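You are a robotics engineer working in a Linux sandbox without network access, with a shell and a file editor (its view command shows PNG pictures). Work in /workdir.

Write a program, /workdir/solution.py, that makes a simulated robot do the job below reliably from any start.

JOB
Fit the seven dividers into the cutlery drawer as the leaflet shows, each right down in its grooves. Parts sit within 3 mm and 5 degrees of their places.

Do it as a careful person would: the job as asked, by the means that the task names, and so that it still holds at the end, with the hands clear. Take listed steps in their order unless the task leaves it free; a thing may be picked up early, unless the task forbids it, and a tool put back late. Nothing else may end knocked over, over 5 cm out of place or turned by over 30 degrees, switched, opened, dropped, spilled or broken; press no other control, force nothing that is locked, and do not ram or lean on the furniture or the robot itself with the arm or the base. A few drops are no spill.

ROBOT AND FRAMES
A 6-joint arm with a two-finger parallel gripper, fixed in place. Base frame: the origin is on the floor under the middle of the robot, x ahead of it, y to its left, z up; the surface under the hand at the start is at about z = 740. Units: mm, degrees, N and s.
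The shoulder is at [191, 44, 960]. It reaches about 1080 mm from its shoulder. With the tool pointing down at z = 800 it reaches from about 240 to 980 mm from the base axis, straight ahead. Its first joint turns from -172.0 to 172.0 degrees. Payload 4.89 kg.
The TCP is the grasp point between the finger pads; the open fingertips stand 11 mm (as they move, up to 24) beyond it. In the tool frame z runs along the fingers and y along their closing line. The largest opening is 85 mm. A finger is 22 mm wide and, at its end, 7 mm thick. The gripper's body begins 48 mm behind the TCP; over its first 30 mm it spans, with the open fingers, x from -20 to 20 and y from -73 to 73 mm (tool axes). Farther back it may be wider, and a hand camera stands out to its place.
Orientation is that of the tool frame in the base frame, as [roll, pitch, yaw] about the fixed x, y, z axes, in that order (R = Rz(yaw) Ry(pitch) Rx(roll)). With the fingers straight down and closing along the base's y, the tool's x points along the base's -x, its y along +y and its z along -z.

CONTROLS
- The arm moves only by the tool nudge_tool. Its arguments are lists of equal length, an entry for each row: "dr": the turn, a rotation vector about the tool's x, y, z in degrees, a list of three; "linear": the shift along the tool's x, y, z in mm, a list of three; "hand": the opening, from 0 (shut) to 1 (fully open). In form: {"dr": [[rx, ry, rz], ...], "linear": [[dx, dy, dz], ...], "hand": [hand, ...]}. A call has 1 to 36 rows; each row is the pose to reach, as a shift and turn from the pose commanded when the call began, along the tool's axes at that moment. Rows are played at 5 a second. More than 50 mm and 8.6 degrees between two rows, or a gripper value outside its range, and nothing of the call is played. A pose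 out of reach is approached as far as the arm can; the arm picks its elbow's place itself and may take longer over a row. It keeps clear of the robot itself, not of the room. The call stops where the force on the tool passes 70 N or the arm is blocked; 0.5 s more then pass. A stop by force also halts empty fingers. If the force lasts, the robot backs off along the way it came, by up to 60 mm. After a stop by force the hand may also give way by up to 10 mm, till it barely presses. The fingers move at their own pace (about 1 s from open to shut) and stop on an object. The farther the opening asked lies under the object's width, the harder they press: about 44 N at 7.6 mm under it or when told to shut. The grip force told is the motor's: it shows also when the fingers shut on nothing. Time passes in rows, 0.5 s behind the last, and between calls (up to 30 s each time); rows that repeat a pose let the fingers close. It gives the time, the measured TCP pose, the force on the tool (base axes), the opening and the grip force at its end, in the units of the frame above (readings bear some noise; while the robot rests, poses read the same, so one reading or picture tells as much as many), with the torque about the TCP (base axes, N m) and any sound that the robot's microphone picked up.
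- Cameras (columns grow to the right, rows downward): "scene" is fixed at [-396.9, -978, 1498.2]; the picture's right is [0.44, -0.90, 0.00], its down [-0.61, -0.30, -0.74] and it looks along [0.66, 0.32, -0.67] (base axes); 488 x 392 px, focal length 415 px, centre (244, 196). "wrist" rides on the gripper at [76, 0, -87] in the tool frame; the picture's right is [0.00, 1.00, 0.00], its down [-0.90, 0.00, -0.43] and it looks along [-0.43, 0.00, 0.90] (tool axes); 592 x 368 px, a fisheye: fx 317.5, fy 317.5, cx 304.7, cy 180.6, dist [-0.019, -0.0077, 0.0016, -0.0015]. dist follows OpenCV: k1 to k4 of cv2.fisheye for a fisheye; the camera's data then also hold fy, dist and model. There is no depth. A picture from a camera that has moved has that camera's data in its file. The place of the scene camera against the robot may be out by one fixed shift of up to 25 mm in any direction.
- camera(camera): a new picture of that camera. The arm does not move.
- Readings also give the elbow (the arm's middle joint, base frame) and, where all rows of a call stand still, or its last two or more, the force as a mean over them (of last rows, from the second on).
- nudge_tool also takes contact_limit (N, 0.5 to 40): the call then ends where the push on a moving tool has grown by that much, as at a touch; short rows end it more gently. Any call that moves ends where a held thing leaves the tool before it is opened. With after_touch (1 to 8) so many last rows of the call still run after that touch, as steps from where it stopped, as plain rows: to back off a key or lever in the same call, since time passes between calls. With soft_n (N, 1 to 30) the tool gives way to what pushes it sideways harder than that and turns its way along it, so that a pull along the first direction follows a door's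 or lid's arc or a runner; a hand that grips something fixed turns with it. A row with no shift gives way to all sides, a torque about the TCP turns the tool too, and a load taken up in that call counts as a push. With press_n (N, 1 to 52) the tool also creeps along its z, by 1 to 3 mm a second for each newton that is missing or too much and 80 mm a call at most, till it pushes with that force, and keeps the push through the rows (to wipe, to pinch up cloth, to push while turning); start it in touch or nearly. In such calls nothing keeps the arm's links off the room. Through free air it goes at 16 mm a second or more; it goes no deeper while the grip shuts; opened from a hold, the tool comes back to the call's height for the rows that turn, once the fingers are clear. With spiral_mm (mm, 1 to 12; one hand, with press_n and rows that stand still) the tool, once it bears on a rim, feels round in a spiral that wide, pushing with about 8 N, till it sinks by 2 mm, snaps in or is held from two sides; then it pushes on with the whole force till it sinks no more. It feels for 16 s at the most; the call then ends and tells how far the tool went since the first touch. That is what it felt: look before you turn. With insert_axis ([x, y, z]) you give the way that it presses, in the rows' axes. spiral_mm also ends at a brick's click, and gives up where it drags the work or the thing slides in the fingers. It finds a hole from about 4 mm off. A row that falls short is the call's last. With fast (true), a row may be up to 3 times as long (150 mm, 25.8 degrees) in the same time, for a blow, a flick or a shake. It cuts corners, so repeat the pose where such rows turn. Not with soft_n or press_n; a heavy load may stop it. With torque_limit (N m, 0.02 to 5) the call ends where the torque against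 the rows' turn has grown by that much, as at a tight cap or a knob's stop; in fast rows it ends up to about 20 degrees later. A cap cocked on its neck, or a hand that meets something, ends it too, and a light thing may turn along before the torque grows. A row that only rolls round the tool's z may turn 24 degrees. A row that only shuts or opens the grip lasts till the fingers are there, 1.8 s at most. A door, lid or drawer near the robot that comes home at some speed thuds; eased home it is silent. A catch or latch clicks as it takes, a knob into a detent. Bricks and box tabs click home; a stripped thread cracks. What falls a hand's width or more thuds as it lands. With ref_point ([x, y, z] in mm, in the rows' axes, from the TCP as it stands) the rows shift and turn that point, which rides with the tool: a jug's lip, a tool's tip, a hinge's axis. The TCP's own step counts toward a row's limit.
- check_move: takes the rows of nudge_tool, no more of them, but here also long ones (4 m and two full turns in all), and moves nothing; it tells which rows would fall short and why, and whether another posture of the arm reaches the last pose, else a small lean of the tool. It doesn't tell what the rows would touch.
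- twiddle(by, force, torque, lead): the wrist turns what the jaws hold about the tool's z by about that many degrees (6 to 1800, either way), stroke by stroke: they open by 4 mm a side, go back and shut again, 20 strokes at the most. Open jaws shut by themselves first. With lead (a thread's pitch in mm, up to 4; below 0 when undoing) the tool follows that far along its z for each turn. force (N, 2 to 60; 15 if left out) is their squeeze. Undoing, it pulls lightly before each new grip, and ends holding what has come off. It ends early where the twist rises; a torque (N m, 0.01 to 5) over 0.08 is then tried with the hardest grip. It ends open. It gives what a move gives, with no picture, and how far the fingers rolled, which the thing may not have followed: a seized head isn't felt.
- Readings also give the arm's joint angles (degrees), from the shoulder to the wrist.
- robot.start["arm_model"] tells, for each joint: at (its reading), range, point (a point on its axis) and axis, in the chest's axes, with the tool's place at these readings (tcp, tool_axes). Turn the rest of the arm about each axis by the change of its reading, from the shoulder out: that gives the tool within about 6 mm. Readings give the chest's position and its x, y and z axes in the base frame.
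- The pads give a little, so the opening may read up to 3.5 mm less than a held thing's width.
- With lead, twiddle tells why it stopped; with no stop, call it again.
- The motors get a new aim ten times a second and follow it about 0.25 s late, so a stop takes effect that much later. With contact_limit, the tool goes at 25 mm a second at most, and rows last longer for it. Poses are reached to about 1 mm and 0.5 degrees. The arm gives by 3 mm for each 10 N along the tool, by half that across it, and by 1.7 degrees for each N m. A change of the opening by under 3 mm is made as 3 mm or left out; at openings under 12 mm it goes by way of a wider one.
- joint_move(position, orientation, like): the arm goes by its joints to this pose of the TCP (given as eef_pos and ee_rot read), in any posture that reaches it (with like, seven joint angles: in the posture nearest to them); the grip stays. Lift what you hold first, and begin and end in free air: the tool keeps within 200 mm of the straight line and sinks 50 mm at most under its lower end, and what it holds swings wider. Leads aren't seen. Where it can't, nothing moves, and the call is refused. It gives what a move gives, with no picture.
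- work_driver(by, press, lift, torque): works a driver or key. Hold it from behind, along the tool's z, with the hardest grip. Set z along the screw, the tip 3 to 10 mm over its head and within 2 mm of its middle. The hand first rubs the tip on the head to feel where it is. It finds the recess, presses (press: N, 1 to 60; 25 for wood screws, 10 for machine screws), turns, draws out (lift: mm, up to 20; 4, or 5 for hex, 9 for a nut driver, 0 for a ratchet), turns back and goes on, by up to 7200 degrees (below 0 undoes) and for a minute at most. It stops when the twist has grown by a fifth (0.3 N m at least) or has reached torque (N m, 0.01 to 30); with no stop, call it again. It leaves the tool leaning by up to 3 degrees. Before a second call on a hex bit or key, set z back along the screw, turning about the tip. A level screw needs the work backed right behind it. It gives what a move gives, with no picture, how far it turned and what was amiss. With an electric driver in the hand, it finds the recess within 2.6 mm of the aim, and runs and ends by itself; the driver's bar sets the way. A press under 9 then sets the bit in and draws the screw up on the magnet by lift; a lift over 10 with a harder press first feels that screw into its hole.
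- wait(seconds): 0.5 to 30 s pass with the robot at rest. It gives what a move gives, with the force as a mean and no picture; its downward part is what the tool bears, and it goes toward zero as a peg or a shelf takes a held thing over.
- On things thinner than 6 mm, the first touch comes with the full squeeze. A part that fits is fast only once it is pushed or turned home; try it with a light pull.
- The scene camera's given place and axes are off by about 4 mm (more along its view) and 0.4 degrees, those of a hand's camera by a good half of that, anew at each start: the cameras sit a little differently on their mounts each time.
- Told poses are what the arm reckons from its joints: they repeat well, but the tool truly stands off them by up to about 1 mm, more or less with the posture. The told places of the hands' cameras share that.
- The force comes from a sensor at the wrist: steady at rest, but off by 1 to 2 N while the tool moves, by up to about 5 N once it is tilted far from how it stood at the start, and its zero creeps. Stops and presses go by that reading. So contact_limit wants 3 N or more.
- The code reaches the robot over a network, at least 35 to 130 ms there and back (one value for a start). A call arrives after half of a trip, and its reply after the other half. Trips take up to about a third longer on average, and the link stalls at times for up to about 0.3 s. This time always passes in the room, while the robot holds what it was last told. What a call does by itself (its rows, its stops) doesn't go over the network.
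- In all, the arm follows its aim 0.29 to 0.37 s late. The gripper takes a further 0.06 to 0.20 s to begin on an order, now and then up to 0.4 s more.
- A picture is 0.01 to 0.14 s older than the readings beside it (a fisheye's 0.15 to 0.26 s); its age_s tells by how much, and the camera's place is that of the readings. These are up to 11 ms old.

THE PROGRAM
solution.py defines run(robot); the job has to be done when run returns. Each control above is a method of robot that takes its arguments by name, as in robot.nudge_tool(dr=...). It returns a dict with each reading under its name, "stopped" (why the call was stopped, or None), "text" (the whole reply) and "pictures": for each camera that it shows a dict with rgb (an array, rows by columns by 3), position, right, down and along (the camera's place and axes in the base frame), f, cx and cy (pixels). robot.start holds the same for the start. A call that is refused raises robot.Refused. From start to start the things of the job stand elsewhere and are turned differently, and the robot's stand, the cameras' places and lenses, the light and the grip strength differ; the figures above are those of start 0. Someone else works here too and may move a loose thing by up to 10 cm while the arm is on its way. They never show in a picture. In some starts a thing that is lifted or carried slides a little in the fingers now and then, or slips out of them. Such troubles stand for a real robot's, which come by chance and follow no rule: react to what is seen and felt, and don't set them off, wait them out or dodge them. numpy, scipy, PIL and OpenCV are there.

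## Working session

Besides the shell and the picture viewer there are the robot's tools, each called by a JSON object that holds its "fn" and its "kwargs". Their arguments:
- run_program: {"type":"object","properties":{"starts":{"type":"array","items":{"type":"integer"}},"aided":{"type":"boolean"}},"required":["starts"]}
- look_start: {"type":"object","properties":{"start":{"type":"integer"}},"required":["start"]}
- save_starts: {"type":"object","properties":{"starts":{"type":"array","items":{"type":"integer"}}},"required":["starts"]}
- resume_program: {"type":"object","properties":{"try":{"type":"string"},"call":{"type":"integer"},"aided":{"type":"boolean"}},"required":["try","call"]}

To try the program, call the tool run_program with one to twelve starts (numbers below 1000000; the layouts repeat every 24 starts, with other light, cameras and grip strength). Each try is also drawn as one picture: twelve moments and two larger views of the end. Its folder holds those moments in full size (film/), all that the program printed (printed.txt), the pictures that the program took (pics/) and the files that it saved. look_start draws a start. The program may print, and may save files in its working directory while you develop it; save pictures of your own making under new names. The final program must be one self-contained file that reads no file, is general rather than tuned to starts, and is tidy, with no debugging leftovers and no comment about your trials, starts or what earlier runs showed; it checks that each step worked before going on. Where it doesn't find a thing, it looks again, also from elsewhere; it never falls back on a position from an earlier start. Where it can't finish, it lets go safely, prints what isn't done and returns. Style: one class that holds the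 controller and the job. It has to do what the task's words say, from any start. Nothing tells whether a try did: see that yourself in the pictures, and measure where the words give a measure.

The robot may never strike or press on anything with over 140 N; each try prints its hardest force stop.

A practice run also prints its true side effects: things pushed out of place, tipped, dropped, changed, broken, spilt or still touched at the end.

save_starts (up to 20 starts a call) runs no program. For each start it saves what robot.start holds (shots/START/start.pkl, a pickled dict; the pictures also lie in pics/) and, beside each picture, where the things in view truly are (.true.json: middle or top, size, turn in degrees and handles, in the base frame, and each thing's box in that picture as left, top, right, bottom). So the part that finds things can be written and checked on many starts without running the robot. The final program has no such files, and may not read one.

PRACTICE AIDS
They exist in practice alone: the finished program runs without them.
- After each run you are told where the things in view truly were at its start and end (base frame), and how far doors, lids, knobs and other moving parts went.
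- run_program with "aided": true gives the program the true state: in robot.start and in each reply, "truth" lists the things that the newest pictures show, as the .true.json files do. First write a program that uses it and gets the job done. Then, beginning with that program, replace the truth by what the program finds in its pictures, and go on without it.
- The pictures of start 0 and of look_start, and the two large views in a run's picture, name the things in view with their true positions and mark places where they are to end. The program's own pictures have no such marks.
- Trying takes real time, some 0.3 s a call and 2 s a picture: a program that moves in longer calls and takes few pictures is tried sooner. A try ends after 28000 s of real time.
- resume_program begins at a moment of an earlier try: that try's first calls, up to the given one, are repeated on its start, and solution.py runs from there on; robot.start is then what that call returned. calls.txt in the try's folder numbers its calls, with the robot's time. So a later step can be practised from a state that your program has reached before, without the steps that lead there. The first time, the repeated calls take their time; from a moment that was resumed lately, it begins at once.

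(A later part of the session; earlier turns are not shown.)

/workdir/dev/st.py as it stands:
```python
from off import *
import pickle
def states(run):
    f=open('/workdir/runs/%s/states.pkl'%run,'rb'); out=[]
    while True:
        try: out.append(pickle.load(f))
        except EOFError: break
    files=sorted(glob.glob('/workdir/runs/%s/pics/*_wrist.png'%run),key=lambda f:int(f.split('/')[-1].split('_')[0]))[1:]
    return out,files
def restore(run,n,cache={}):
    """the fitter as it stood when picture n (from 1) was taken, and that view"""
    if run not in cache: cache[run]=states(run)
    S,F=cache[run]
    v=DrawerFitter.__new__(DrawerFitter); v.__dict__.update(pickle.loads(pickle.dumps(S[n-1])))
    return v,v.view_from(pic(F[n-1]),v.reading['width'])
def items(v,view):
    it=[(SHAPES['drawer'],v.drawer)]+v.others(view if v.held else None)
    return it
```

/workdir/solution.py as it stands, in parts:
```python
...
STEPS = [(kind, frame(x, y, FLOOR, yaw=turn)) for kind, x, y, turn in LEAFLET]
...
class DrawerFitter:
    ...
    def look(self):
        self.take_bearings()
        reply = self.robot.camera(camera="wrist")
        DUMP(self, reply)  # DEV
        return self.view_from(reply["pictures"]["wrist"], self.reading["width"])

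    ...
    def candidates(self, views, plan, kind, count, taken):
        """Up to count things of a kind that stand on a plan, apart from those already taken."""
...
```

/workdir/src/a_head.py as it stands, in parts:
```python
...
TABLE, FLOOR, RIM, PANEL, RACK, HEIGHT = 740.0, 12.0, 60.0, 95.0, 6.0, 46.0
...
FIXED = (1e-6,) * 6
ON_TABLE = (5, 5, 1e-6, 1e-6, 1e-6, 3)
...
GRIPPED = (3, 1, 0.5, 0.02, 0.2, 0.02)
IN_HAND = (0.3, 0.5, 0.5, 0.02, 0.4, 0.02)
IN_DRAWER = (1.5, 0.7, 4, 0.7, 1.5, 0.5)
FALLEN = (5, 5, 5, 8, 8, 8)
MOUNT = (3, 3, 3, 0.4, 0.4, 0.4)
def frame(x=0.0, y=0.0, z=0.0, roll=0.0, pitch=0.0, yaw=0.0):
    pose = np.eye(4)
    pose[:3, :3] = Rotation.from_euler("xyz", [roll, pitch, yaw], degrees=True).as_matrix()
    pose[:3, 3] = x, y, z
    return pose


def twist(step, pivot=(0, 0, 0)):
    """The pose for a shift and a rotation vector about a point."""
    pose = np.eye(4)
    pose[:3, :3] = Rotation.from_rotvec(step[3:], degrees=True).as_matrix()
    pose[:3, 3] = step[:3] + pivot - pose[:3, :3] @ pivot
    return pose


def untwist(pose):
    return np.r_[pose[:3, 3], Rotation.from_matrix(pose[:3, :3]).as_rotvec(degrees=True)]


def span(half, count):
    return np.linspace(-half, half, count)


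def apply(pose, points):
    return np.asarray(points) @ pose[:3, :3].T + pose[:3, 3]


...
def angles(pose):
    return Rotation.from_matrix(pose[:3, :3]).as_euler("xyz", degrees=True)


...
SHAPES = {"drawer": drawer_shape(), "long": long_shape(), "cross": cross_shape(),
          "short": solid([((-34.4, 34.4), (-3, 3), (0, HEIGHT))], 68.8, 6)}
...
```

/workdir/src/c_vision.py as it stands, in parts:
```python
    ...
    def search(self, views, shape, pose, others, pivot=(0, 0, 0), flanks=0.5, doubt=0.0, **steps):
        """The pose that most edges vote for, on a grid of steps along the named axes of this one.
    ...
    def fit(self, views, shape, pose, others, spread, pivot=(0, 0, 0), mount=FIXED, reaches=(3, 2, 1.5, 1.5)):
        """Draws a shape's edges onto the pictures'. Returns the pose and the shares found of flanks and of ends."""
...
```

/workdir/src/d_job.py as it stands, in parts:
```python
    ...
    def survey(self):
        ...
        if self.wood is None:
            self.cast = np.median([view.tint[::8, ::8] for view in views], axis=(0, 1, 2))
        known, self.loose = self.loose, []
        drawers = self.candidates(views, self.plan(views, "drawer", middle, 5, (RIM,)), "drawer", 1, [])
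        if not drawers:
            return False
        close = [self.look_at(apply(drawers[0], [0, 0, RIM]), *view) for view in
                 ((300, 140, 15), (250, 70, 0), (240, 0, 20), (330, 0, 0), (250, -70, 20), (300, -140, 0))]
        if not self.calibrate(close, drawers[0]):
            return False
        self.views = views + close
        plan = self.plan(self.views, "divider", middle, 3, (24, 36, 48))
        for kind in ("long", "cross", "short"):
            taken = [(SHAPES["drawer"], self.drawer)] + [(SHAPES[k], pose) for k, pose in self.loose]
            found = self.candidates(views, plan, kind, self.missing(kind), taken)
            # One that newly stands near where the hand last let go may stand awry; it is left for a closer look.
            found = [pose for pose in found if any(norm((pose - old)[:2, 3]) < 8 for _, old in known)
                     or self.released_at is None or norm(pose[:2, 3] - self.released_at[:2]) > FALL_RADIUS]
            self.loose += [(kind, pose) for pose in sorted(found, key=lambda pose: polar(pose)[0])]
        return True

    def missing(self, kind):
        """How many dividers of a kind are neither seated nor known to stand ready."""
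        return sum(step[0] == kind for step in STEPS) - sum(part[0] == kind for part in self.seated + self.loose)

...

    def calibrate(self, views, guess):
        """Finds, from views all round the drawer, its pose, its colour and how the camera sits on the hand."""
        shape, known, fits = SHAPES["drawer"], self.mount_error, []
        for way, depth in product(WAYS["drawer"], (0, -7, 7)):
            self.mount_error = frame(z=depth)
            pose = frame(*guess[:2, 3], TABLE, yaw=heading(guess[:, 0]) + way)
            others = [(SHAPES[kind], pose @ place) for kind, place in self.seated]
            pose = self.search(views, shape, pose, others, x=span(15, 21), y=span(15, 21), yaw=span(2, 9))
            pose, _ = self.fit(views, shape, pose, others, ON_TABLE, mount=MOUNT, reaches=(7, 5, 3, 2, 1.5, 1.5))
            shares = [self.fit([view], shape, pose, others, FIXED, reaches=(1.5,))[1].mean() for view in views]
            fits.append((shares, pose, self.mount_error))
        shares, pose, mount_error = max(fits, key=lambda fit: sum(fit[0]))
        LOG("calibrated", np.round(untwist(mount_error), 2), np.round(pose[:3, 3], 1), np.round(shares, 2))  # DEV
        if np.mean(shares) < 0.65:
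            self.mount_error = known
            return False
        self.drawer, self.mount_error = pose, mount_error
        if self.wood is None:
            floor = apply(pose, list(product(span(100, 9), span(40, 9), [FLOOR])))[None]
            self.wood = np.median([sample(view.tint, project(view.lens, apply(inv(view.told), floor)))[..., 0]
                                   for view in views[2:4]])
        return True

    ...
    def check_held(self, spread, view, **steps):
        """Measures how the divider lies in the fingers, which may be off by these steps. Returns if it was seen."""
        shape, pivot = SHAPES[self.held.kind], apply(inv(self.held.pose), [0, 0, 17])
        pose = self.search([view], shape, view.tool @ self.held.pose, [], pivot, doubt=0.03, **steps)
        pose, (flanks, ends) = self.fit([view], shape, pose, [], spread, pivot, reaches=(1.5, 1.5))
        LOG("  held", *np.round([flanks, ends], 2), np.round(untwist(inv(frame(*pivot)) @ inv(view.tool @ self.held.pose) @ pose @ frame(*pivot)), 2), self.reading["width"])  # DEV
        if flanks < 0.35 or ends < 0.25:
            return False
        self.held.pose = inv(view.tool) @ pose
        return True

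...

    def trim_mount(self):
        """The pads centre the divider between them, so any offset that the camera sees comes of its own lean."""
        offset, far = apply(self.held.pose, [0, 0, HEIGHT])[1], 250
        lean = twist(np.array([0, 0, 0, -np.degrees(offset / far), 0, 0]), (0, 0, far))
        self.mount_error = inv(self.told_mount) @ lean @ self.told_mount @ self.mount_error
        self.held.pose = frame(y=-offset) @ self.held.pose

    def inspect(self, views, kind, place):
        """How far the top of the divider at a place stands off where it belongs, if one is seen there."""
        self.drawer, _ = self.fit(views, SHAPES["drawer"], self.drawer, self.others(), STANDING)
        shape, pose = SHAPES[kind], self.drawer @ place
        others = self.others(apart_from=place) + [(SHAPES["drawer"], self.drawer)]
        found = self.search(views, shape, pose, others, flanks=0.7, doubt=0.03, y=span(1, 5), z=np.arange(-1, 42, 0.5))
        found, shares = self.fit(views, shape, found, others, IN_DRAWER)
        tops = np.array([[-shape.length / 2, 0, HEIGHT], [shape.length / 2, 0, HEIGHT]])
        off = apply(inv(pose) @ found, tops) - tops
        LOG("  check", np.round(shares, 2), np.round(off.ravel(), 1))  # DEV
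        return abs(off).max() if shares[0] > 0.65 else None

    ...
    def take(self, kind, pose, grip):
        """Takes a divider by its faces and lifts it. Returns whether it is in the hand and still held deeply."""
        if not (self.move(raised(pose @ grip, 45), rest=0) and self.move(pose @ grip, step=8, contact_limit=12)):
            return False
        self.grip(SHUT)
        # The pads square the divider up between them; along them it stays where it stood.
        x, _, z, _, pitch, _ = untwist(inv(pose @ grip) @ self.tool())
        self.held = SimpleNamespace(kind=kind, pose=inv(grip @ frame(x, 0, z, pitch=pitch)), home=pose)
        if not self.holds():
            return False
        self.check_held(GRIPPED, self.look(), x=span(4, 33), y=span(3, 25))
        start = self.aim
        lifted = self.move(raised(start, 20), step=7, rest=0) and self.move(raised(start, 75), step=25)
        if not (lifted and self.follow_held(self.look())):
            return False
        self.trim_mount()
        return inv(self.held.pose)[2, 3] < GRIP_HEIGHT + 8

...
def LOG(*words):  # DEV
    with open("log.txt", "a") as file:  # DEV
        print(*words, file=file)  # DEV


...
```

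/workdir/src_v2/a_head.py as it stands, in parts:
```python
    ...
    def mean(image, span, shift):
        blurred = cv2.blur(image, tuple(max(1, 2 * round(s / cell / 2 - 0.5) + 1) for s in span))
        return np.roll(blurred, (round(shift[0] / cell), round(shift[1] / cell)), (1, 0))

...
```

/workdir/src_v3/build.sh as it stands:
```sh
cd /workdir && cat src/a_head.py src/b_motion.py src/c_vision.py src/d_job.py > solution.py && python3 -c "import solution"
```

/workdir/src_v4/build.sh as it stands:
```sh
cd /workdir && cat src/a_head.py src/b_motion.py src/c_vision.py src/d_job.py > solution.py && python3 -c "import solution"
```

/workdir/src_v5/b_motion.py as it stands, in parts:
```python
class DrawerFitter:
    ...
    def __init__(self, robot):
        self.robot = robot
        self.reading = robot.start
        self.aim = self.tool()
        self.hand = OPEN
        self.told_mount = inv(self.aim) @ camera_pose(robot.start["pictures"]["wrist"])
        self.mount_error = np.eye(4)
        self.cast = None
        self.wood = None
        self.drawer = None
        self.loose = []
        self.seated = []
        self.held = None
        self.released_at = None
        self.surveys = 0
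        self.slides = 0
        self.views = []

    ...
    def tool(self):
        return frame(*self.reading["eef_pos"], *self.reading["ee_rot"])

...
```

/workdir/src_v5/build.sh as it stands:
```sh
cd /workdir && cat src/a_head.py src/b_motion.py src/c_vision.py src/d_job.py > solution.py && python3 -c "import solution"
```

View /workdir/runs/033_start155/film.png

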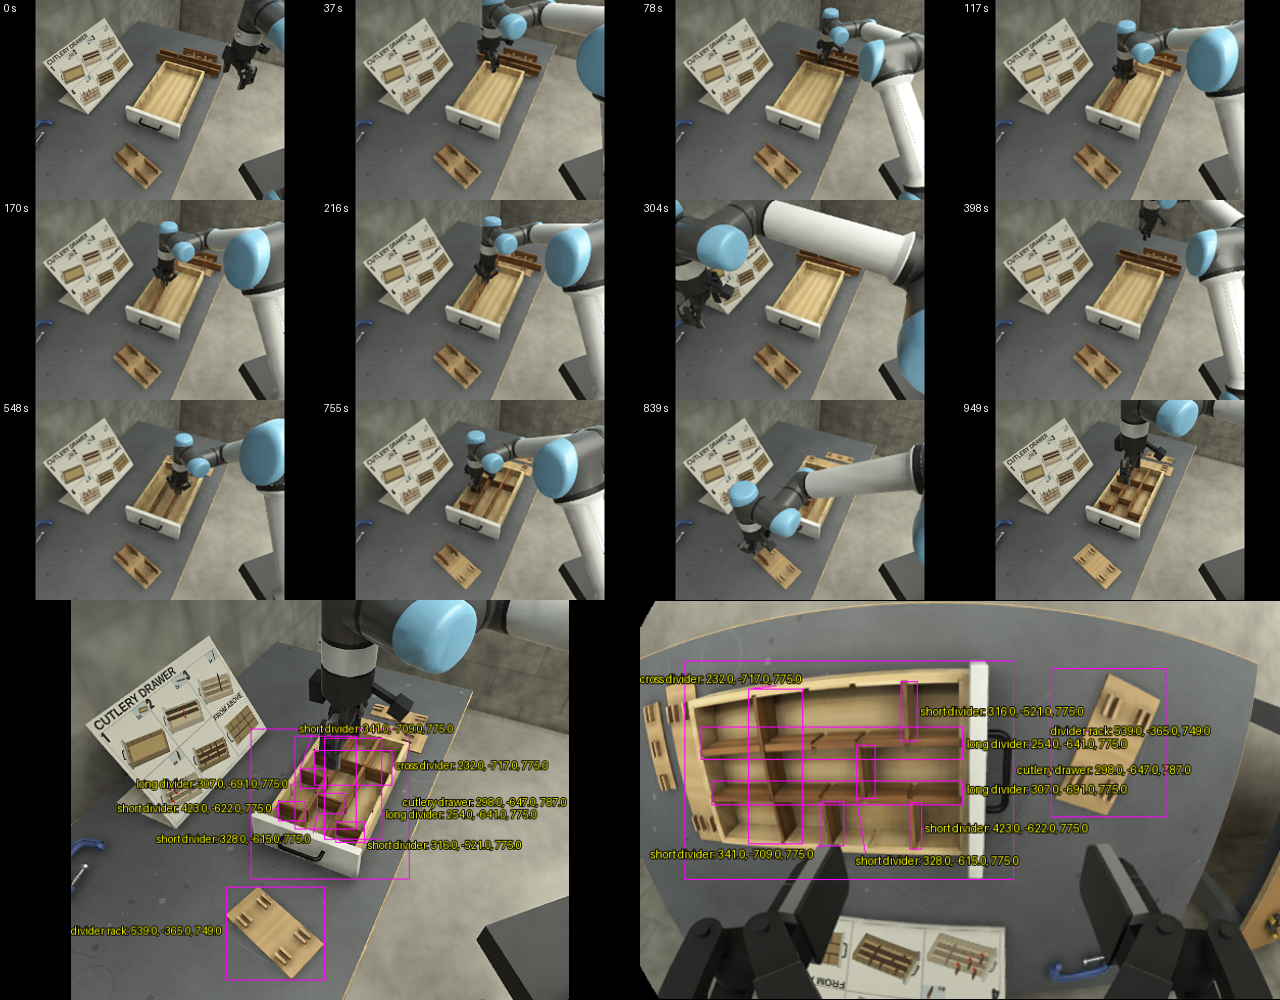

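```bash
cd /workdir && grep -v '  off' runs/033_start155/log.txt | sed -n '14,75p' | cut -c1-170; echo ...; grep -v '  off' runs/033_start155/log.txt | grep -A52 'located long' | cut -c1-170
```

```text
  pic 12
  pic 13
calibrated [ 1.53  2.31  3.6   0.1   0.45 -0.56] [ 278.4 -666.7  740. ] [0.89 0.95 0.86 0.95 0.95 0.95]
  measure long [0.52 0.58]
  candidate long 0.69 [  75. -886.] -44
  measure long [0.53 0.61]
  candidate long 0.68 [ 108. -852.] -44
  measure cross [0.57]
  candidate cross 0.71 [ -10. -916.] 138
  measure short [0.67]
  candidate short 0.79 [ 486. -329.] 119
  measure short [0.66]
  candidate short 0.77 [ 587. -397.] 120
  measure short [0.61]
  candidate short 0.74 [ 539. -424.] 118
  measure short [0.7]
  candidate short 0.74 [ 533. -302.] 119
===== long [ 0.   36.67] 53.8
  pic 14
  measure long [0.88 0.66]
  measure long [0.88 0.66]
  pick long [-1.3 -2.2  0.1  0.  -0.   0.2] grip 10.0 [860. -86. 789. 180.   0. 136.]
  pic 15
  held 0.64 0.95 [-1.27 -0.25  0.04  0.    0.01  0.  ] 10.0
  pic 16
  held 0.44 0.95 [ 0.04 -0.02 -0.02  0.    0.03  0.  ] 10.0
  pic 17
  held 0.6 0.95 [ 0.03 -0.23 -0.12  0.   -0.11  0.  ] 10.0
  measure drawer [0.91]
  drawer moved [ 0.13  0.4   0.15 -0.   -0.    0.02]
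  pic 18
  held 0.67 0.95 [ 0.03 -0.02 -0.01  0.   -0.05  0.  ] 10.0
  measure drawer [0.93]
  drawer moved [-0.17 -0.05 -0.   -0.   -0.    0.05]
     49 0 F [-0.1 -0.4 -0. ] T [ 0.07 -0.02 -0.  ] at [ 0.2 -0.1 48.4]
     47 0 F [0.1 0.1 1.1] T [ 0.04 -0.31  0.03] at [-0.1 -0.1 47.7]
     45 0 F [-0.7 -0.6  5.2] T [-0.03 -0.3  -0.  ] at [-0.1 -0.1 47.4]
     45 1.0 F [2.5 0.9 0.8] T [-0.   -0.25 -0.03] at [ 0.5  0.5 45.1]
     43 0 F [-0.8 -0.2  1.9] T [ 0.01 -0.35 -0.02] at [ 0.7  0.5 43.5]
     43 1.0 F [-0.4 -0.5  1.2] T [-0.06 -0.18 -0.13] at [ 0.6  0.3 43.4]
     41 0 F [-2.  -0.5  3.5] T [ 0.03 -0.37 -0.13] at [ 0.4  0.3 42.1]
     41 1.0 F [1.9 1.2 3.7] T [ 0.02 -0.27 -0.07] at [ 0.4 -0.1 41.9]
     41 1.8 F [-0.6  0.2  0.8] T [-0.01 -0.06 -0.27] at [ 0.1  0.5 41.2]
     38 0 F [-1.8 -0.2  2.5] T [-0.02 -0.32 -0.22] at [-0.1  0.4 38.9]
     38 1.0 F [ 2.2  0.1 -0. ] T [ 0.07 -0.11 -0.08] at [ 0.3  0.6 37.9]
     32 0 F [ 0.6 -0.3  3.4] T [ 0.04 -0.31 -0.04] at [ 1.   0.5 32.6]
     32 1.0 F [2.4 0.7 0.8] T [ 0.05 -0.19 -0.06] at [ 1.   0.7 31.8]
     26 0 F [0.8 0.2 4. ] T [-0.11 -0.26 -0.04] at [ 2.   0.9 27. ]
     26 1.0 F [3.  0.5 1.6] T [ 0.04 -0.24  0.01] at [ 2.   1.1 26.1]
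INSERT FAILED
  pic 19
  held 0.69 0.77 [ 0.05 -0.05  0.06  0.   -5.73  0.  ] 10.0
  measure drawer [0.92]
  drawer moved [-0.09 -0.06 -0.02  0.   -0.   -0.06]
  pic 20
  held 0.65 0.54 [-0.03 -0.01 -0.38  0.    0.05  0.  ] 10.0
  measure drawer [0.98]
  drawer moved [ 0.47  0.57 -0.   -0.    0.    0.06]
     49 0 F [-0.2 -0.4 -0. ] T [-0.04 -0.09  0.01] at [ 0.6  1.  48.5]
     47 0 F [ 0.5 -0.6  0. ] T [0.   0.01 0.  ] at [ 0.7  1.  47. ]
     45 0 F [ 0.6 -0.2  0.4] T [-0.06  0.01  0.02] at [ 0.9  1.  44.6]
     43 0 F [ 0.7 -0.2  1.2] T [-0.06 -0.11  0.03] at [ 0.9  1.  43.6]
...
  located long 0.56 [[0.77, 0.54], [0.91, 0.81], [0.77, 0.45], [0.89, 0.78]] [ 105.4 -852.1  768.2] [ -0.1  -0.1 -42.9] coarse [ 105. -853.  766.] [  8.   0. 137.]
  pic 44
  measure long [0.86 0.64]
  measure long [0.84 0.64]
  pick long [ 0.4  0.3  0.1 -0.  -0.  -0.1] grip 10.0 [860. -86. 788. 180.   0. 137.]
  pic 45
  held 0.79 0.75 [-1.33 -0.41  0.15 -0.   -0.02  0.  ] 10.0
  pic 46
  held 0.65 0.75 [ 0.04  0.03  0.07 -0.   -0.13  0.  ] 10.0
  pic 47
  held 0.66 0.75 [ 0.07 -0.32 -0.02 -0.   -0.11  0.  ] 10.0
  measure drawer [0.89]
  drawer moved [ 0.2   2.27  0.29 -0.   -0.    0.05]
  pic 48
  held 0.76 0.75 [-0.58  0.    0.6  -0.    0.31  0.  ] 10.0
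  measure drawer [0.92]
  drawer moved [-0.03 -0.06  0.19 -0.    0.    0.01]
     49 0 F [-0.3 -0.1  0.3] T [-0.05  0.07  0.01] at [-0.4  0.1 48.9]
     47 0 F [-0.4 -0.3  0.8] T [-0.03  0.   -0.  ] at [-0.5  0.3 47.8]
     45 0 F [-0.6  1.1  2.5] T [-0.01 -0.19 -0.06] at [-0.1  0.6 46.1]
     45 1.0 F [ 0.1 -1.7  0.4] T [-0.07 -0.05 -0.13] at [-0.3  0.7 45.3]
     43 0 F [-2.4  0.1  2.2] T [ 0.02 -0.2  -0.09] at [-0.1  0.  44. ]
     43 1.0 F [-0.8 -1.   1.2] T [-0.1  -0.1  -0.16] at [-0.7 -0.1 43.5]
     43 1.8 F [-0.5  0.2 -0.1] T [ 0.04  0.08 -0.15] at [-1.9 -0.3 43.1]
     41 0 F [-0.3 -0.3  1. ] T [-0.03 -0.01 -0.16] at [-1.2 -0.5 41.5]
     38 0 F [-1.4 -0.2  2.1] T [-0.14 -0.21 -0.18] at [-1.2 -0.6 39. ]
     38 1.0 F [-0.3 -1.3 -0.6] T [-0.14  0.08 -0.25] at [-2.  -0.8 38.4]
     32 0 F [-0.5 -0.3  0.4] T [-0.07  0.09 -0.21] at [-2.  -0.9 32.4]
     26 0 F [-0.5  0.1  0.8] T [-0.1   0.15 -0.24] at [-2.1 -0.6 26.1]
     23 0 F [-0.1  0.2  1.1] T [-0.06  0.14 -0.26] at [-2.3 -0.7 23.7]
     20 0 F [0.4 0.2 0.7] T [-0.13  0.22 -0.24] at [-2.  -0.6 20.5]
     14 0 F [-0.9  0.3  0.8] T [-0.15  0.04 -0.22] at [-2.1 -0.8 14.2]
  seated -0.1 [-0.2  0.1  6.7] [0.7 2.9 0. ]
  pic 49
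  pic 50
  check [0.92 0.57] [-0.3  0.3 -0.2 -0.3  0.3  1.1]
===== long [  0.   -36.67] 476.0
  pic 51
  measure long [0.84 0.62]
  measure long [0.84 0.64]
  pick long [-0.6 -1.2  0.   0.  -0.   0.6] grip 10.0 [894. -89. 789. 180.   0. 136.]
  pic 52
  held 0.65 0.9 [-1.53 -0.4  -0.04 -0.    0.05  0.  ] 10.0
  pic 53
  held 0.5 0.95 [-0.    0.5   0.01 -0.    0.07  0.  ] 10.0
  pic 54
  held 0.78 0.85 [-0.01 -0.4  -0.29  0.   -0.12  0.  ] 10.0
  measure drawer [0.93]
  drawer moved [ 0.31 -0.11  0.15 -0.   -0.    0.  ]
  pic 55
  held 0.73 0.8 [ 0.03  0.    0.12 -0.   -0.13  0.  ] 10.0
  measure drawer [0.92]
  drawer moved [-0.35 -0.01 -0.22 -0.   -0.   -0.04]
```

```bash
cd /workdir/dev; grep -h calibrated ../runs/033_start*/log.txt | cut -c1-60; cat > t44.py <<'E'
from st import *
# free-yaw estimate of the held long dividers in every picture, and the twist at the end of each lowering
for run in sys.argv[1:]:
    S,F=states(run); o=run[-3:]+':'
    L=open(f'/workdir/runs/{run}/log.txt').read().split('\n')
    for n in range(14,len(S)):
        h=S[n]['held']
        if S[n-1]['held'] is None or S[n-1]['held'].kind=='short': continue
        v,w=restore(run,n)
        if h is not None: v.held.pose=h.pose; v.mount_error=S[n]['mount_error']
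        shape=SHAPES[v.held.kind]; pivot=apply(inv(v.held.pose),[0,0,17]); p0=w.tool@v.held.pose
        p,sh=v.fit([w],shape,p0,[],(.3,1,.5,.02,.4,1),pivot,reaches=(2,1.5,1.5))
        d=untwist(inv(p0)@p)
        o+=' %s%d:%.2f'%(v.held.kind[0],n,d[5])
    import re
    T=[re.findall(r'T \[([^\]]*)\]',L[i-1])[0].split()[2] for i,l in enumerate(L) if l.startswith('  seated')]
    print(o,'T',T[:3],flush=True)
E
python3 t44.py $(cd ../runs; ls -d 033_*)
```

```text
calibrated [-0.63 -0.24 -1.79 -0.2   0.25  0.19] [ 266.2 -53
calibrated [ 2.1   0.88 -5.5  -0.15 -0.   -0.16] [ 385.3 -59
calibrated [-0.85  1.74  3.34 -0.01  0.19  0.06] [ 227.8 -60
calibrated [-0.14  0.28 -3.01  0.02  0.01  0.16] [ 262.7 -47
calibrated [ 1.65  0.69 -2.61  0.22 -0.14 -0.39] [ 423.6 -66
calibrated [ 3.15  1.56 -1.39  0.3   0.16 -0.12] [ 268.9 -69
calibrated [-0.16  0.83  3.17  0.05  0.18  0.15] [ 365.1 -60
calibrated [ 1.53  2.31  3.6   0.1   0.45 -0.56] [ 278.4 -66
calibrated [ 1.43  2.05  3.57  0.06  0.41 -0.34] [ 278.5 -66
calibrated [ 1.5  -0.95  0.82  0.1   0.   -0.48] [ 366.3 -54
calibrated [-0.46  0.05 -3.04 -0.14  0.14  0.09] [ 324.7 -60
calibrated [ 1.17 -1.51 -3.97 -0.36 -0.02  0.25] [ 216.1 -59
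calibrated [-0.59  2.95  2.54  0.06  0.17 -0.19] [ 312.1 -67
148: l15:0.15 l16:-0.26 l17:0.13 l18:0.16 l22:0.16 l23:-0.20 l24:0.04 l25:-0.03 c29:-0.14 c30:0.20 c31:0.02 c32:-0.05 T ['0.04', '0.07', '0.03']
149: l17:-0.02 l18:0.20 l19:-0.03 l20:0.02 l24:0.08 l25:0.12 l26:-0.02 l27:0.09 c31:0.03 c32:0.04 c33:-0.03 c34:-0.00 T ['0.04', '0.01', '0.03']
150: l15:0.05 l16:-0.27 l17:-0.07 l18:-0.17 l22:-0.01 l23:-0.01 l24:-0.09 l25:-0.06 c29:-0.30 c30:0.02 c31:-0.13 c32:-0.01 T ['0.02', '-0.02', '0.']
151: l15:-0.00 l16:-0.35 l17:0.04 l18:0.03 l22:-0.12 l23:0.04 l24:-0.03 l25:-0.00 c29:-0.10 c30:0.05 c31:-0.02 c32:-0.04 T ['0.01', '0.01', '0.02']
152: l15:-0.05 l16:0.03 l17:0.25 l18:0.21 l22:-0.27 l23:0.10 l24:0.14 l25:0.16 c29:-0.05 c30:0.06 c31:0.11 c32:0.12 T ['-0.03', '-0.08', '-0.05']
153: l15:0.06 l16:0.08 l17:0.16 l18:0.13 l22:-0.07 l23:-0.06 l24:-0.02 l25:-0.03 c29:-0.26 c30:-0.08 c31:-0.16 c32:-0.16 T ['0.01', '0.02', '-0.']
154: l15:0.26 l16:-0.18 l17:-0.02 l18:-0.06 l22:-0.06 l23:-0.13 l24:0.27 l25:0.02 c29:-0.01 c30:0.01 c31:0.34 c32:-0.18 T ['0.03', '0.04', '0.01']
155: l15:0.42 l16:0.51 l17:0.43 l18:0.15 l19:0.55 l20:0.58 l21:0.53 l22:0.55 l45:0.23 l46:0.30 l47:0.14 l48:0.10 l52:0.18 l53:0.16 l54:0.12 l55:0.25 c59:0.22 c60:0.40 c61:0.63 c62:0.59 T ['-0.22', '-0.22', '-0.09']
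156: l15:0.13 l16:0.12 l17:0.06 l18:-0.01 l22:0.13 l23:0.09 l24:-0.01 l25:-0.22 c29:0.17 c30:0.35 c31:0.12 c32:0.04 T ['-0.04', '-0.04', '0.01']
157: l15:-0.11 l16:-0.32 l17:-0.06 l18:-0.08 l22:0.16 l23:0.12 l24:0.01 l25:0.09 c29:-0.13 c30:-0.01 c31:0.06 c32:-0.14 T ['0.', '0.02', '0.02']
158: l15:0.01 l16:-0.07 l17:-0.17 l18:-0.12 l22:-0.05 l23:-0.07 l24:-0.20 l25:-0.25 c29:-0.42 c30:-0.20 c31:-0.29 c32:-0.29 T ['0.05', '0.04', '0.03']
159: l15:0.03 l16:-0.03 l17:0.01 l18:0.10 l22:0.18 l23:0.12 l24:0.05 l25:0.08 c29:0.05 c30:0.15 c31:0.06 c32:0.08 T ['0.02', '-0.04', '-0.06']
```

```bash
cd /workdir/dev; cat > t45.py <<'E'
from st import *
for run in sys.argv[1:]:
    S,F=states(run); o=run[-3:]+':'
    views=[restore(run,k)[1] for k in range(1,14)]
    v,_=restore(run,14); m0=v.mount_error.copy(); shape=SHAPES['drawer']
    t=time.time()
    pose,sh=v.fit(views,shape,v.drawer,[],ON_TABLE,mount=MOUNT,reaches=(3,2,1.5,1.5))
    m1=v.mount_error.copy()
    shares=[v.fit([w],shape,pose,[],FIXED,reaches=(1.5,))[1].mean() for w in views]
    t=time.time()-t
    res=[]
    for m in (m0,m1):
        Y=[]
        for n in range(14,min(len(S),34)):
            h=S[n]['held']
            if S[n-1]['held'] is None or S[n-1]['held'].kind=='short': continue
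            u,w=restore(run,n)
            if h is not None: u.held.pose=h.pose
            u.mount_error=m
            sp=SHAPES[u.held.kind]; pivot=apply(inv(u.held.pose),[0,0,17]); p0=w.tool@u.held.pose
            p0=u.search([w],sp,p0,[],pivot,y=span(2,17))
            p,_=u.fit([w],sp,p0,[],(1,1,.5,.02,.4,1),pivot,reaches=(2,1.5,1.5))
            Y.append((untwist(inv(p0)@p)[5],apply(inv(w.tool)@p,[pivot[0],0,46])[1]))
        res.append(np.median(Y,0))
    print(o,untwist(m0),untwist(m1),'held yaw,y',res[0],res[1],'min share %.2f %.2f'%(np.mean(shares[:7]),np.mean(shares[7:])),round(t),flush=True)
E
export OMP_NUM_THREADS=1; (python3 t45.py $(cd ../runs; ls -d 033_*) > /tmp/o1.txt 2>&1 & python3 t45.py $(cd ../runs; ls -d 025_* | grep -v 143) > /tmp/o2.txt 2>&1; wait); cat /tmp/o1.txt /tmp/o2.txt
```

```text
148: [-0.63 -0.24 -1.79 -0.2   0.25  0.19] [-0.7  -0.48 -1.94 -0.25  0.29  0.11] held yaw,y [0.07 0.95] [0.08 0.96] min share 0.92 0.94 1
149: [ 2.1   0.88 -5.5  -0.15 -0.   -0.16] [ 2.08  1.03 -5.42 -0.13 -0.01 -0.08] held yaw,y [ 0.04 -0.78] [-0.02 -0.85] min share 0.92 0.93 1
150: [-0.85  1.74  3.34 -0.01  0.19  0.06] [-0.93  1.72  3.42 -0.02  0.22 -0.  ] held yaw,y [-0.04  0.72] [0.03 0.71] min share 0.92 0.91 1
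151: [-0.14  0.28 -3.01  0.02  0.01  0.16] [-0.2   0.58 -2.95  0.08  0.03  0.11] held yaw,y [-0.03 -0.47] [-0.01 -0.47] min share 0.93 0.93 1
152: [ 1.65  0.69 -2.61  0.22 -0.14 -0.39] [ 1.48  0.6  -2.61  0.2  -0.15 -0.12] held yaw,y [0.02 0.36] [-0.13  0.02] min share 0.91 0.92 1
153: [ 3.15  1.56 -1.39  0.3   0.16 -0.12] [ 3.1   1.42 -1.59  0.26  0.17 -0.1 ] held yaw,y [-0.03  0.73] [-0.04  0.7 ] min share 0.83 0.86 1
154: [-0.16  0.83  3.17  0.05  0.18  0.15] [ 0.01  0.49  3.1  -0.03  0.13  0.3 ] held yaw,y [0.05 1.27] [-0.06  1.27] min share 0.90 0.92 1
155: [ 1.53  2.31  3.6   0.1   0.45 -0.56] [1.86 2.57 3.67 0.14 0.25 0.07] held yaw,y [ 0.49 -0.18] [ 0.1  -0.29] min share 0.94 0.93 1
156: [ 1.5  -0.95  0.82  0.1   0.   -0.48] [ 1.57 -0.9   0.8   0.11 -0.03 -0.34] held yaw,y [0.13 0.22] [0.02 0.14] min share 0.92 0.94 1
157: [-0.46  0.05 -3.04 -0.14  0.14  0.09] [-0.4  -0.05 -2.98 -0.17  0.12  0.15] held yaw,y [0.04 0.67] [0.   0.67] min share 0.89 0.89 1
158: [ 1.17 -1.51 -3.97 -0.36 -0.02  0.25] [ 0.77 -2.11 -4.17 -0.47  0.12 -0.07] held yaw,y [-0.18 -0.04] [ 0.03 -0.02] min share 0.89 0.90 1
159: [-0.59  2.95  2.54  0.06  0.17 -0.19] [-0.41  2.99  2.44  0.05  0.13 -0.13] held yaw,y [0.07 0.13] [0.   0.16] min share 0.90 0.89 1
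136: [ 0.28 -0.57 -1.05  0.12  0.01 -0.06] [ 0.26 -0.58 -1.11  0.11 -0.01  0.07] held yaw,y [-0.02  1.11] [-0.12  1.  ] min share 0.89 0.90 1
137: [-2.51  2.42 -0.7  -0.11  0.06 -0.11] [-2.52  2.49 -0.62 -0.09  0.03  0.05] held yaw,y [0.01 0.51] [-0.09  0.42] min share 0.91 0.91 1
138: [-0.23 -1.16  3.11 -0.12  0.21 -0.28] [-0.51 -1.5   3.03 -0.2   0.22 -0.1 ] held yaw,y [-0.02 -0.87] [-0.15 -1.17] min share 0.91 0.87 1
139: [ 0.44  1.73 -2.03  0.01 -0.06 -0.13] [ 0.49  1.63 -2.05 -0.02 -0.1   0.  ] held yaw,y [0.04 0.17] [-0.07  0.16] min share 0.94 0.94 1
140: [-0.33 -0.07 -4.2   0.05  0.01 -0.15] [-0.45 -0.1  -4.22  0.04  0.04 -0.16] held yaw,y [-0.01  0.44] [0.01 0.38] min share 0.91 0.92 1
141: [ 1.01  0.71  5.12 -0.02 -0.05  0.23] [ 0.69  0.27  5.06 -0.11  0.03  0.1 ] held yaw,y [0.02 1.55] [0.15 1.44] min share 0.92 0.91 1
142: [-0.79 -2.6   3.19 -0.2   0.02 -0.25] [-0.49 -3.36  3.03 -0.36 -0.13  0.26] held yaw,y [ 0.09 -0.07] [-0.29 -0.28] min share 0.87 0.89 1
144: [ 0.03  2.38  0.24 -0.22 -0.21  0.09] [-0.2   2.25  0.24 -0.25 -0.13 -0.02] held yaw,y [0.02 0.7 ] [0.11 0.55] min share 0.88 0.89 1
145: [ 0.21 -0.74 -2.73 -0.18 -0.02 -0.33] [ 0.41 -0.98 -2.78 -0.23 -0.09 -0.11] held yaw,y [0.03 1.26] [0.02 1.17] min share 0.92 0.95 1
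146: [ 1.14 -0.57  3.2  -0.12 -0.26 -0.05] [ 0.91 -0.84  3.08 -0.18 -0.22 -0.03] held yaw,y [ 0.02 -0.23] [-0.01 -0.39] min share 0.91 0.91 1
147: [ 0.83  3.16  0.64 -0.07 -0.02  0.19] [ 1.32  3.14  0.52 -0.09 -0.14  0.34] held yaw,y [0.05 0.27] [-0.06  0.47] min share 0.92 0.94 1
```

```bash
cd /workdir && cp -r src src_v6 && python3 - <<'E'
p='src/d_job.py'; s=open(p).read()
old='''        if not self.calibrate(close, drawers[0]):
'''
new='''        if not self.calibrate(close, views, drawers[0]):
'''
assert old in s; s=s.replace(old,new)
s=s.replace('def calibrate(self, views, guess):','def calibrate(self, views, far_views, guess):')
old='''        self.drawer, self.mount_error = pose, mount_error
'''
new='''        self.mount_error, self.trims = mount_error, 0
        others = [(SHAPES[kind], pose @ place) for kind, place in self.seated]
        self.drawer, _ = self.fit(views + far_views, shape, pose, others, ON_TABLE, mount=MOUNT)
        LOG("  refined", np.round(untwist(self.mount_error), 2))  # DEV
'''
assert old in s; s=s.replace(old,new)
old='''        pose, (flanks, ends) = self.fit([view], shape, pose, [], spread, pivot, reaches=(1.5, 1.5))
'''
new='''        if self.held.kind != "short":
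            self.trim_turn(view, pose, pivot)
        pose, (flanks, ends) = self.fit([view], shape, pose, [], spread, pivot, reaches=(1.5, 1.5))
'''
assert old in s; s=s.replace(old,new)
old=s[s.index('    def trim_mount(self):'):s.index('    def inspect(')]
new='''    def trim_mount(self, change):
        """Moves the camera's place on the hand by a change given in the tool's frame."""
        self.mount_error = inv(self.told_mount) @ change @ self.told_mount @ self.mount_error

    def trim_lean(self):
        """The pads centre the divider between them, so any offset that the camera sees comes of its own lean."""
        offset, far = apply(self.held.pose, [0, 0, HEIGHT])[1], 250
        self.trim_mount(twist(np.array([0, 0, 0, -np.degrees(offset / far), 0, 0]), (0, 0, far)))
        self.held.pose = frame(y=-offset) @ self.held.pose

    def trim_turn(self, view, pose, pivot):
        """The pads square the divider up, so the mean of the turns that the camera sees is the camera's own."""
        seen, (flanks, _) = self.fit([view], SHAPES[self.held.kind], pose, [], ASKEW, pivot, reaches=(2, 1.5, 1.5))
        turn, held = angles(inv(pose) @ seen)[2], inv(view.tool) @ pose
        LOG("  turn", round(turn, 2), round(flanks, 2))  # DEV
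        if flanks > 0.5 and abs(turn) < 0.8:
            self.trims += 1
            self.trim_mount(held @ twist(np.array([0, 0, 0, 0, 0, -turn / (self.trims + 1)]), pivot) @ inv(held))

'''
s=s.replace(old,new)
s=s.replace('''        self.trim_mount()
''','''        self.trim_lean()
''')
open(p,'w').write(s)
p='src/a_head.py'; s=open(p).read()
s=s.replace('''IN_DRAWER =''','''ASKEW = (0.3, 1, 0.5, 0.02, 0.4, 1)
IN_DRAWER =''')
open(p,'w').write(s)
p='src/b_motion.py'; s=open(p).read()
s=s.replace('''        self.cast = None
''','''        self.trims = 0
        self.cast = None
''')
open(p,'w').write(s)
E
sh src/build.sh; cd dev; cat > t46.py <<'E'
from st import *
# replay survey calibration and the held checks with the new trim; print the turns seen
for run in sys.argv[1:]:
    S,F=states(run); o=run[-3:]+':'
    views=[restore(run,k)[1] for k in range(1,14)]
    v,_=restore(run,14); v.calibrate(views[7:],views[:7],v.drawer); m=v.mount_error; trims=0
    T=[]; solution.LOG=lambda *a: T.append(a[1]) if a[0]=='  turn' else None
    for n in range(14,min(len(S),34)):
        h=S[n]['held']
        if S[n-1]['held'] is None or S[n-1]['held'].kind=='short': continue
        u,w=restore(run,n)
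        if h is not None: u.held.pose=h.pose
        u.mount_error=m; u.trims=trims
        u.check_held(GRIPPED,w,y=span(2,17)); m=u.mount_error; trims=u.trims
    print(o,np.array(T),trims,flush=True)
E
export OMP_NUM_THREADS=1; (python3 t46.py 033_start155 033_start152 033_start148 033_start158 > /tmp/o1.txt 2>&1 & python3 t46.py 025_start142 025_start141 025_start138 025_start139 > /tmp/o2.txt 2>&1; wait); cat /tmp/o1.txt /tmp/o2.txt
```

```text
155: [ 0.12  0.06 -0.    0.02 -0.04  0.01  0.02  0.14] 8
152: [-0.09 -0.17  0.09  0.04 -0.2  -0.02 -0.   -0.04 -0.18 -0.06 -0.   -0.01] 12
148: [-0.01  0.32 -0.18 -0.1   0.1   0.13 -0.04 -0.06 -0.02  0.28  0.13 -0.04] 12
158: [-0.11 -0.03  0.03 -0.01  0.06  0.2   0.07 -0.01  0.04  0.14  0.07  0.03] 12
142: [ 0.17  0.01 -0.23 -0.26 -0.13 -0.33 -0.39 -0.35 -0.06 -0.13 -0.36 -0.18] 12
141: [-0.    0.16 -0.02  0.07 -0.05  0.11 -0.08  0.07  0.27  0.13  0.19  0.15] 12
138: [-0.18 -0.06  0.17  0.21 -0.2  -0.13  0.22  0.15 -0.2  -0.15 -0.25  0.02] 12
139: [-0.12 -0.01 -0.12 -0.04  0.16 -0.31 -0.33 -0.04 -0.   -0.03  0.15  0.04  0.12  0.08] 14
```

```bash
cd /workdir && python3 - <<'E'
p='src/d_job.py'; s=open(p).read()
a=s.index('        self.views = views + close\n'); b=s.index('            self.loose += [(kind, pose) for pose in sorted')
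new='''        again, self.views = bool(self.views), views + close
        plan = self.plan(self.views, "divider", middle, 3, (24, 36, 48))
        for kind in ("long", "cross", "short"):
            taken = [(SHAPES["drawer"], self.drawer)] + [(SHAPES[k], pose) for k, pose in self.loose]
            found = self.candidates(views, plan, kind, self.missing(kind), taken)
            unmoved = [pose for pose in found if any(norm((pose - old)[:2, 3]) < 8 for _, old in known)]
            # A single one at a new place has fallen or been moved and may stand awry; it is left for a closer look.
            if again and len(found) == len(unmoved) + 1:
                found = unmoved
'''
s=s[:a]+new+s[b:]
open(p,'w').write(s)
E
cat > dev/mover.py <<'E'


class Mover(DrawerFitter):  # DEV
    """shifts the beliefs, as if someone had moved the drawer or a rack"""
    def jolt(self, what):
        n = len(self.seated)
        done = self.__dict__.setdefault("jolts", [])
        rng = np.random.default_rng(int(abs(self.robot.start["eef_pos"][0]) * 10) + n)
        if (what, n) in done or (what, n) not in PLAN:
            return
        done.append((what, n))
        a, r = rng.uniform(0, 6.28), rng.choice([12, 30, 60, 95])
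        def moved(c):
            return twist(np.array([r * np.cos(a), r * np.sin(a), 0, 0, 0, rng.uniform(-1, 1) * r / 8]), c)
        LOG("JOLT", what, r, round(np.degrees(a)))
        if what == "rack":
            kind = STEPS[n][0]
            m = moved(np.mean([p[:3, 3] for k, p in self.loose if k == kind], 0))
            self.loose = [(k, m @ p if k == kind else p) for k, p in self.loose]
        else:
            self.drawer = moved(self.drawer[:3, 3]) @ self.drawer

    def fit_divider(self, kind, place):
        self.jolt("rack")
        return super().fit_divider(kind, place)

    def insert(self, place):
        self.jolt("drawer")
        return super().insert(place)

    def settle(self, kind, place):
        self.jolt("late")
        return super().settle(kind, place)


PLAN = [("rack", 0), ("drawer", 1), ("rack", 2), ("late", 2), ("rack", 3), ("drawer", 4), ("rack", 5), ("late", 5)]


def run(robot):
    Mover(robot).run()
E
sh src/build.sh; cat dev/mover.py >> solution.py
```

```text
(no output)
```

{"fn": "run_program", "kwargs": {"starts": [155,142,10], "aided": true}}

```text
start 155: the program ran to its end; ended at 1452 s after 708 calls; force stops 0; side effects: none; picture: runs/034_start155/film.png
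truly, at the start (base frame, mm): cutlery drawer middle [298.0, -647.0, 787.0], turned -133.0 degrees; long divider middle [108.0, -852.0, 769.0], turned -44.0 degrees; long divider middle [74.0, -886.0, 769.0], turned -44.0 degrees; cross divider middle [-10.0, -915.0, 769.0], turned -132.0 degrees; short divider middle [536.0, -304.0, 769.0], turned -151.0 degrees; short divider middle [589.0, -400.0, 769.0], turned -151.0 degrees; short divider middle [489.0, -330.0, 769.0], turned -151.0 degrees; short divider middle [542.0, -426.0, 769.0], turned -151.0 degrees
truly, at the end (base frame, mm): cutlery drawer middle [298.0, -647.0, 787.0], turned -133.0 degrees; long divider middle [307.0, -691.0, 775.0], turned -133.0 degrees; long divider middle [253.0, -641.0, 775.0], turned -133.0 degrees; cross divider middle [232.0, -718.0, 775.0], turned -133.0 degrees; short divider middle [341.0, -709.0, 775.0], turned -134.0 degrees; short divider middle [316.0, -522.0, 775.0], turned -134.0 degrees; short divider middle [423.0, -622.0, 775.0], turned -134.0 degrees; short divider middle [329.0, -615.0, 775.0], turned -133.0 degrees; divider rack middle [538.0, -365.0, 749.0], turned -151.0 degrees

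start 142: the program ran to its end; ended at 1690 s after 839 calls; force stops 0; side effects: none; picture: runs/034_start142/film.png
truly, at the start (base frame, mm): cutlery drawer middle [312.0, -658.0, 787.0], turned -134.0 degrees; long divider middle [121.0, -884.0, 769.0], turned -45.0 degrees; long divider middle [87.0, -918.0, 769.0], turned -45.0 degrees; cross divider middle [-41.0, -929.0, 769.0], turned -143.0 degrees; short divider middle [522.0, -308.0, 769.0], turned -156.0 degrees; short divider middle [567.0, -408.0, 769.0], turned -156.0 degrees; short divider middle [472.0, -330.0, 769.0], turned -156.0 degrees; short divider middle [517.0, -430.0, 769.0], turned -156.0 degrees; divider rack middle [519.0, -369.0, 749.0], turned -156.0 degrees
truly, at the end (base frame, mm): cutlery drawer middle [312.0, -658.0, 787.0], turned -134.0 degrees; long divider middle [321.0, -702.0, 775.0], turned -133.0 degrees; long divider middle [268.0, -652.0, 775.0], turned -133.0 degrees; cross divider middle [246.0, -727.0, 775.0], turned -134.0 degrees; short divider middle [354.0, -720.0, 775.0], turned -134.0 degrees; short divider middle [330.0, -532.0, 775.0], turned -134.0 degrees; short divider middle [437.0, -633.0, 775.0], turned -133.0 degrees; short divider middle [342.0, -626.0, 775.0], turned -134.0 degrees; divider rack middle [520.0, -369.0, 749.0], turned -156.0 degrees

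start 10: the program ran to its end; ended at 1671 s after 801 calls; force stops 0; side effects: none; picture: runs/034_start10/film.png
truly, at the start (base frame, mm): cutlery drawer middle [345.0, -627.0, 787.0], turned 41.0 degrees; long divider middle [147.0, -833.0, 769.0], turned -46.0 degrees; long divider middle [112.0, -866.0, 769.0], turned -46.0 degrees; cross divider middle [-52.0, -859.0, 769.0], turned -104.0 degrees; short divider middle [603.0, -321.0, 769.0], turned -165.0 degrees; short divider middle [632.0, -427.0, 769.0], turned -165.0 degrees; short divider middle [551.0, -335.0, 769.0], turned -165.0 degrees; short divider middle [580.0, -441.0, 769.0], turned -165.0 degrees
truly, at the end (base frame, mm): cutlery drawer middle [345.0, -627.0, 787.0], turned 41.0 degrees; long divider middle [389.0, -637.0, 775.0], turned 41.0 degrees; long divider middle [342.0, -581.0, 775.0], turned 41.0 degrees; cross divider middle [419.0, -565.0, 775.0], turned -139.0 degrees; short divider middle [310.0, -560.0, 775.0], turned -139.0 degrees; short divider middle [314.0, -750.0, 775.0], turned -140.0 degrees; short divider middle [219.0, -638.0, 775.0], turned -139.0 degrees; short divider middle [312.0, -654.0, 775.0], turned -140.0 degrees; leaflet middle [549.0, -862.0, 873.0], turned -140.0 degrees; divider rack middle [139.0, -841.0, 749.0], turned -136.0 degrees
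```

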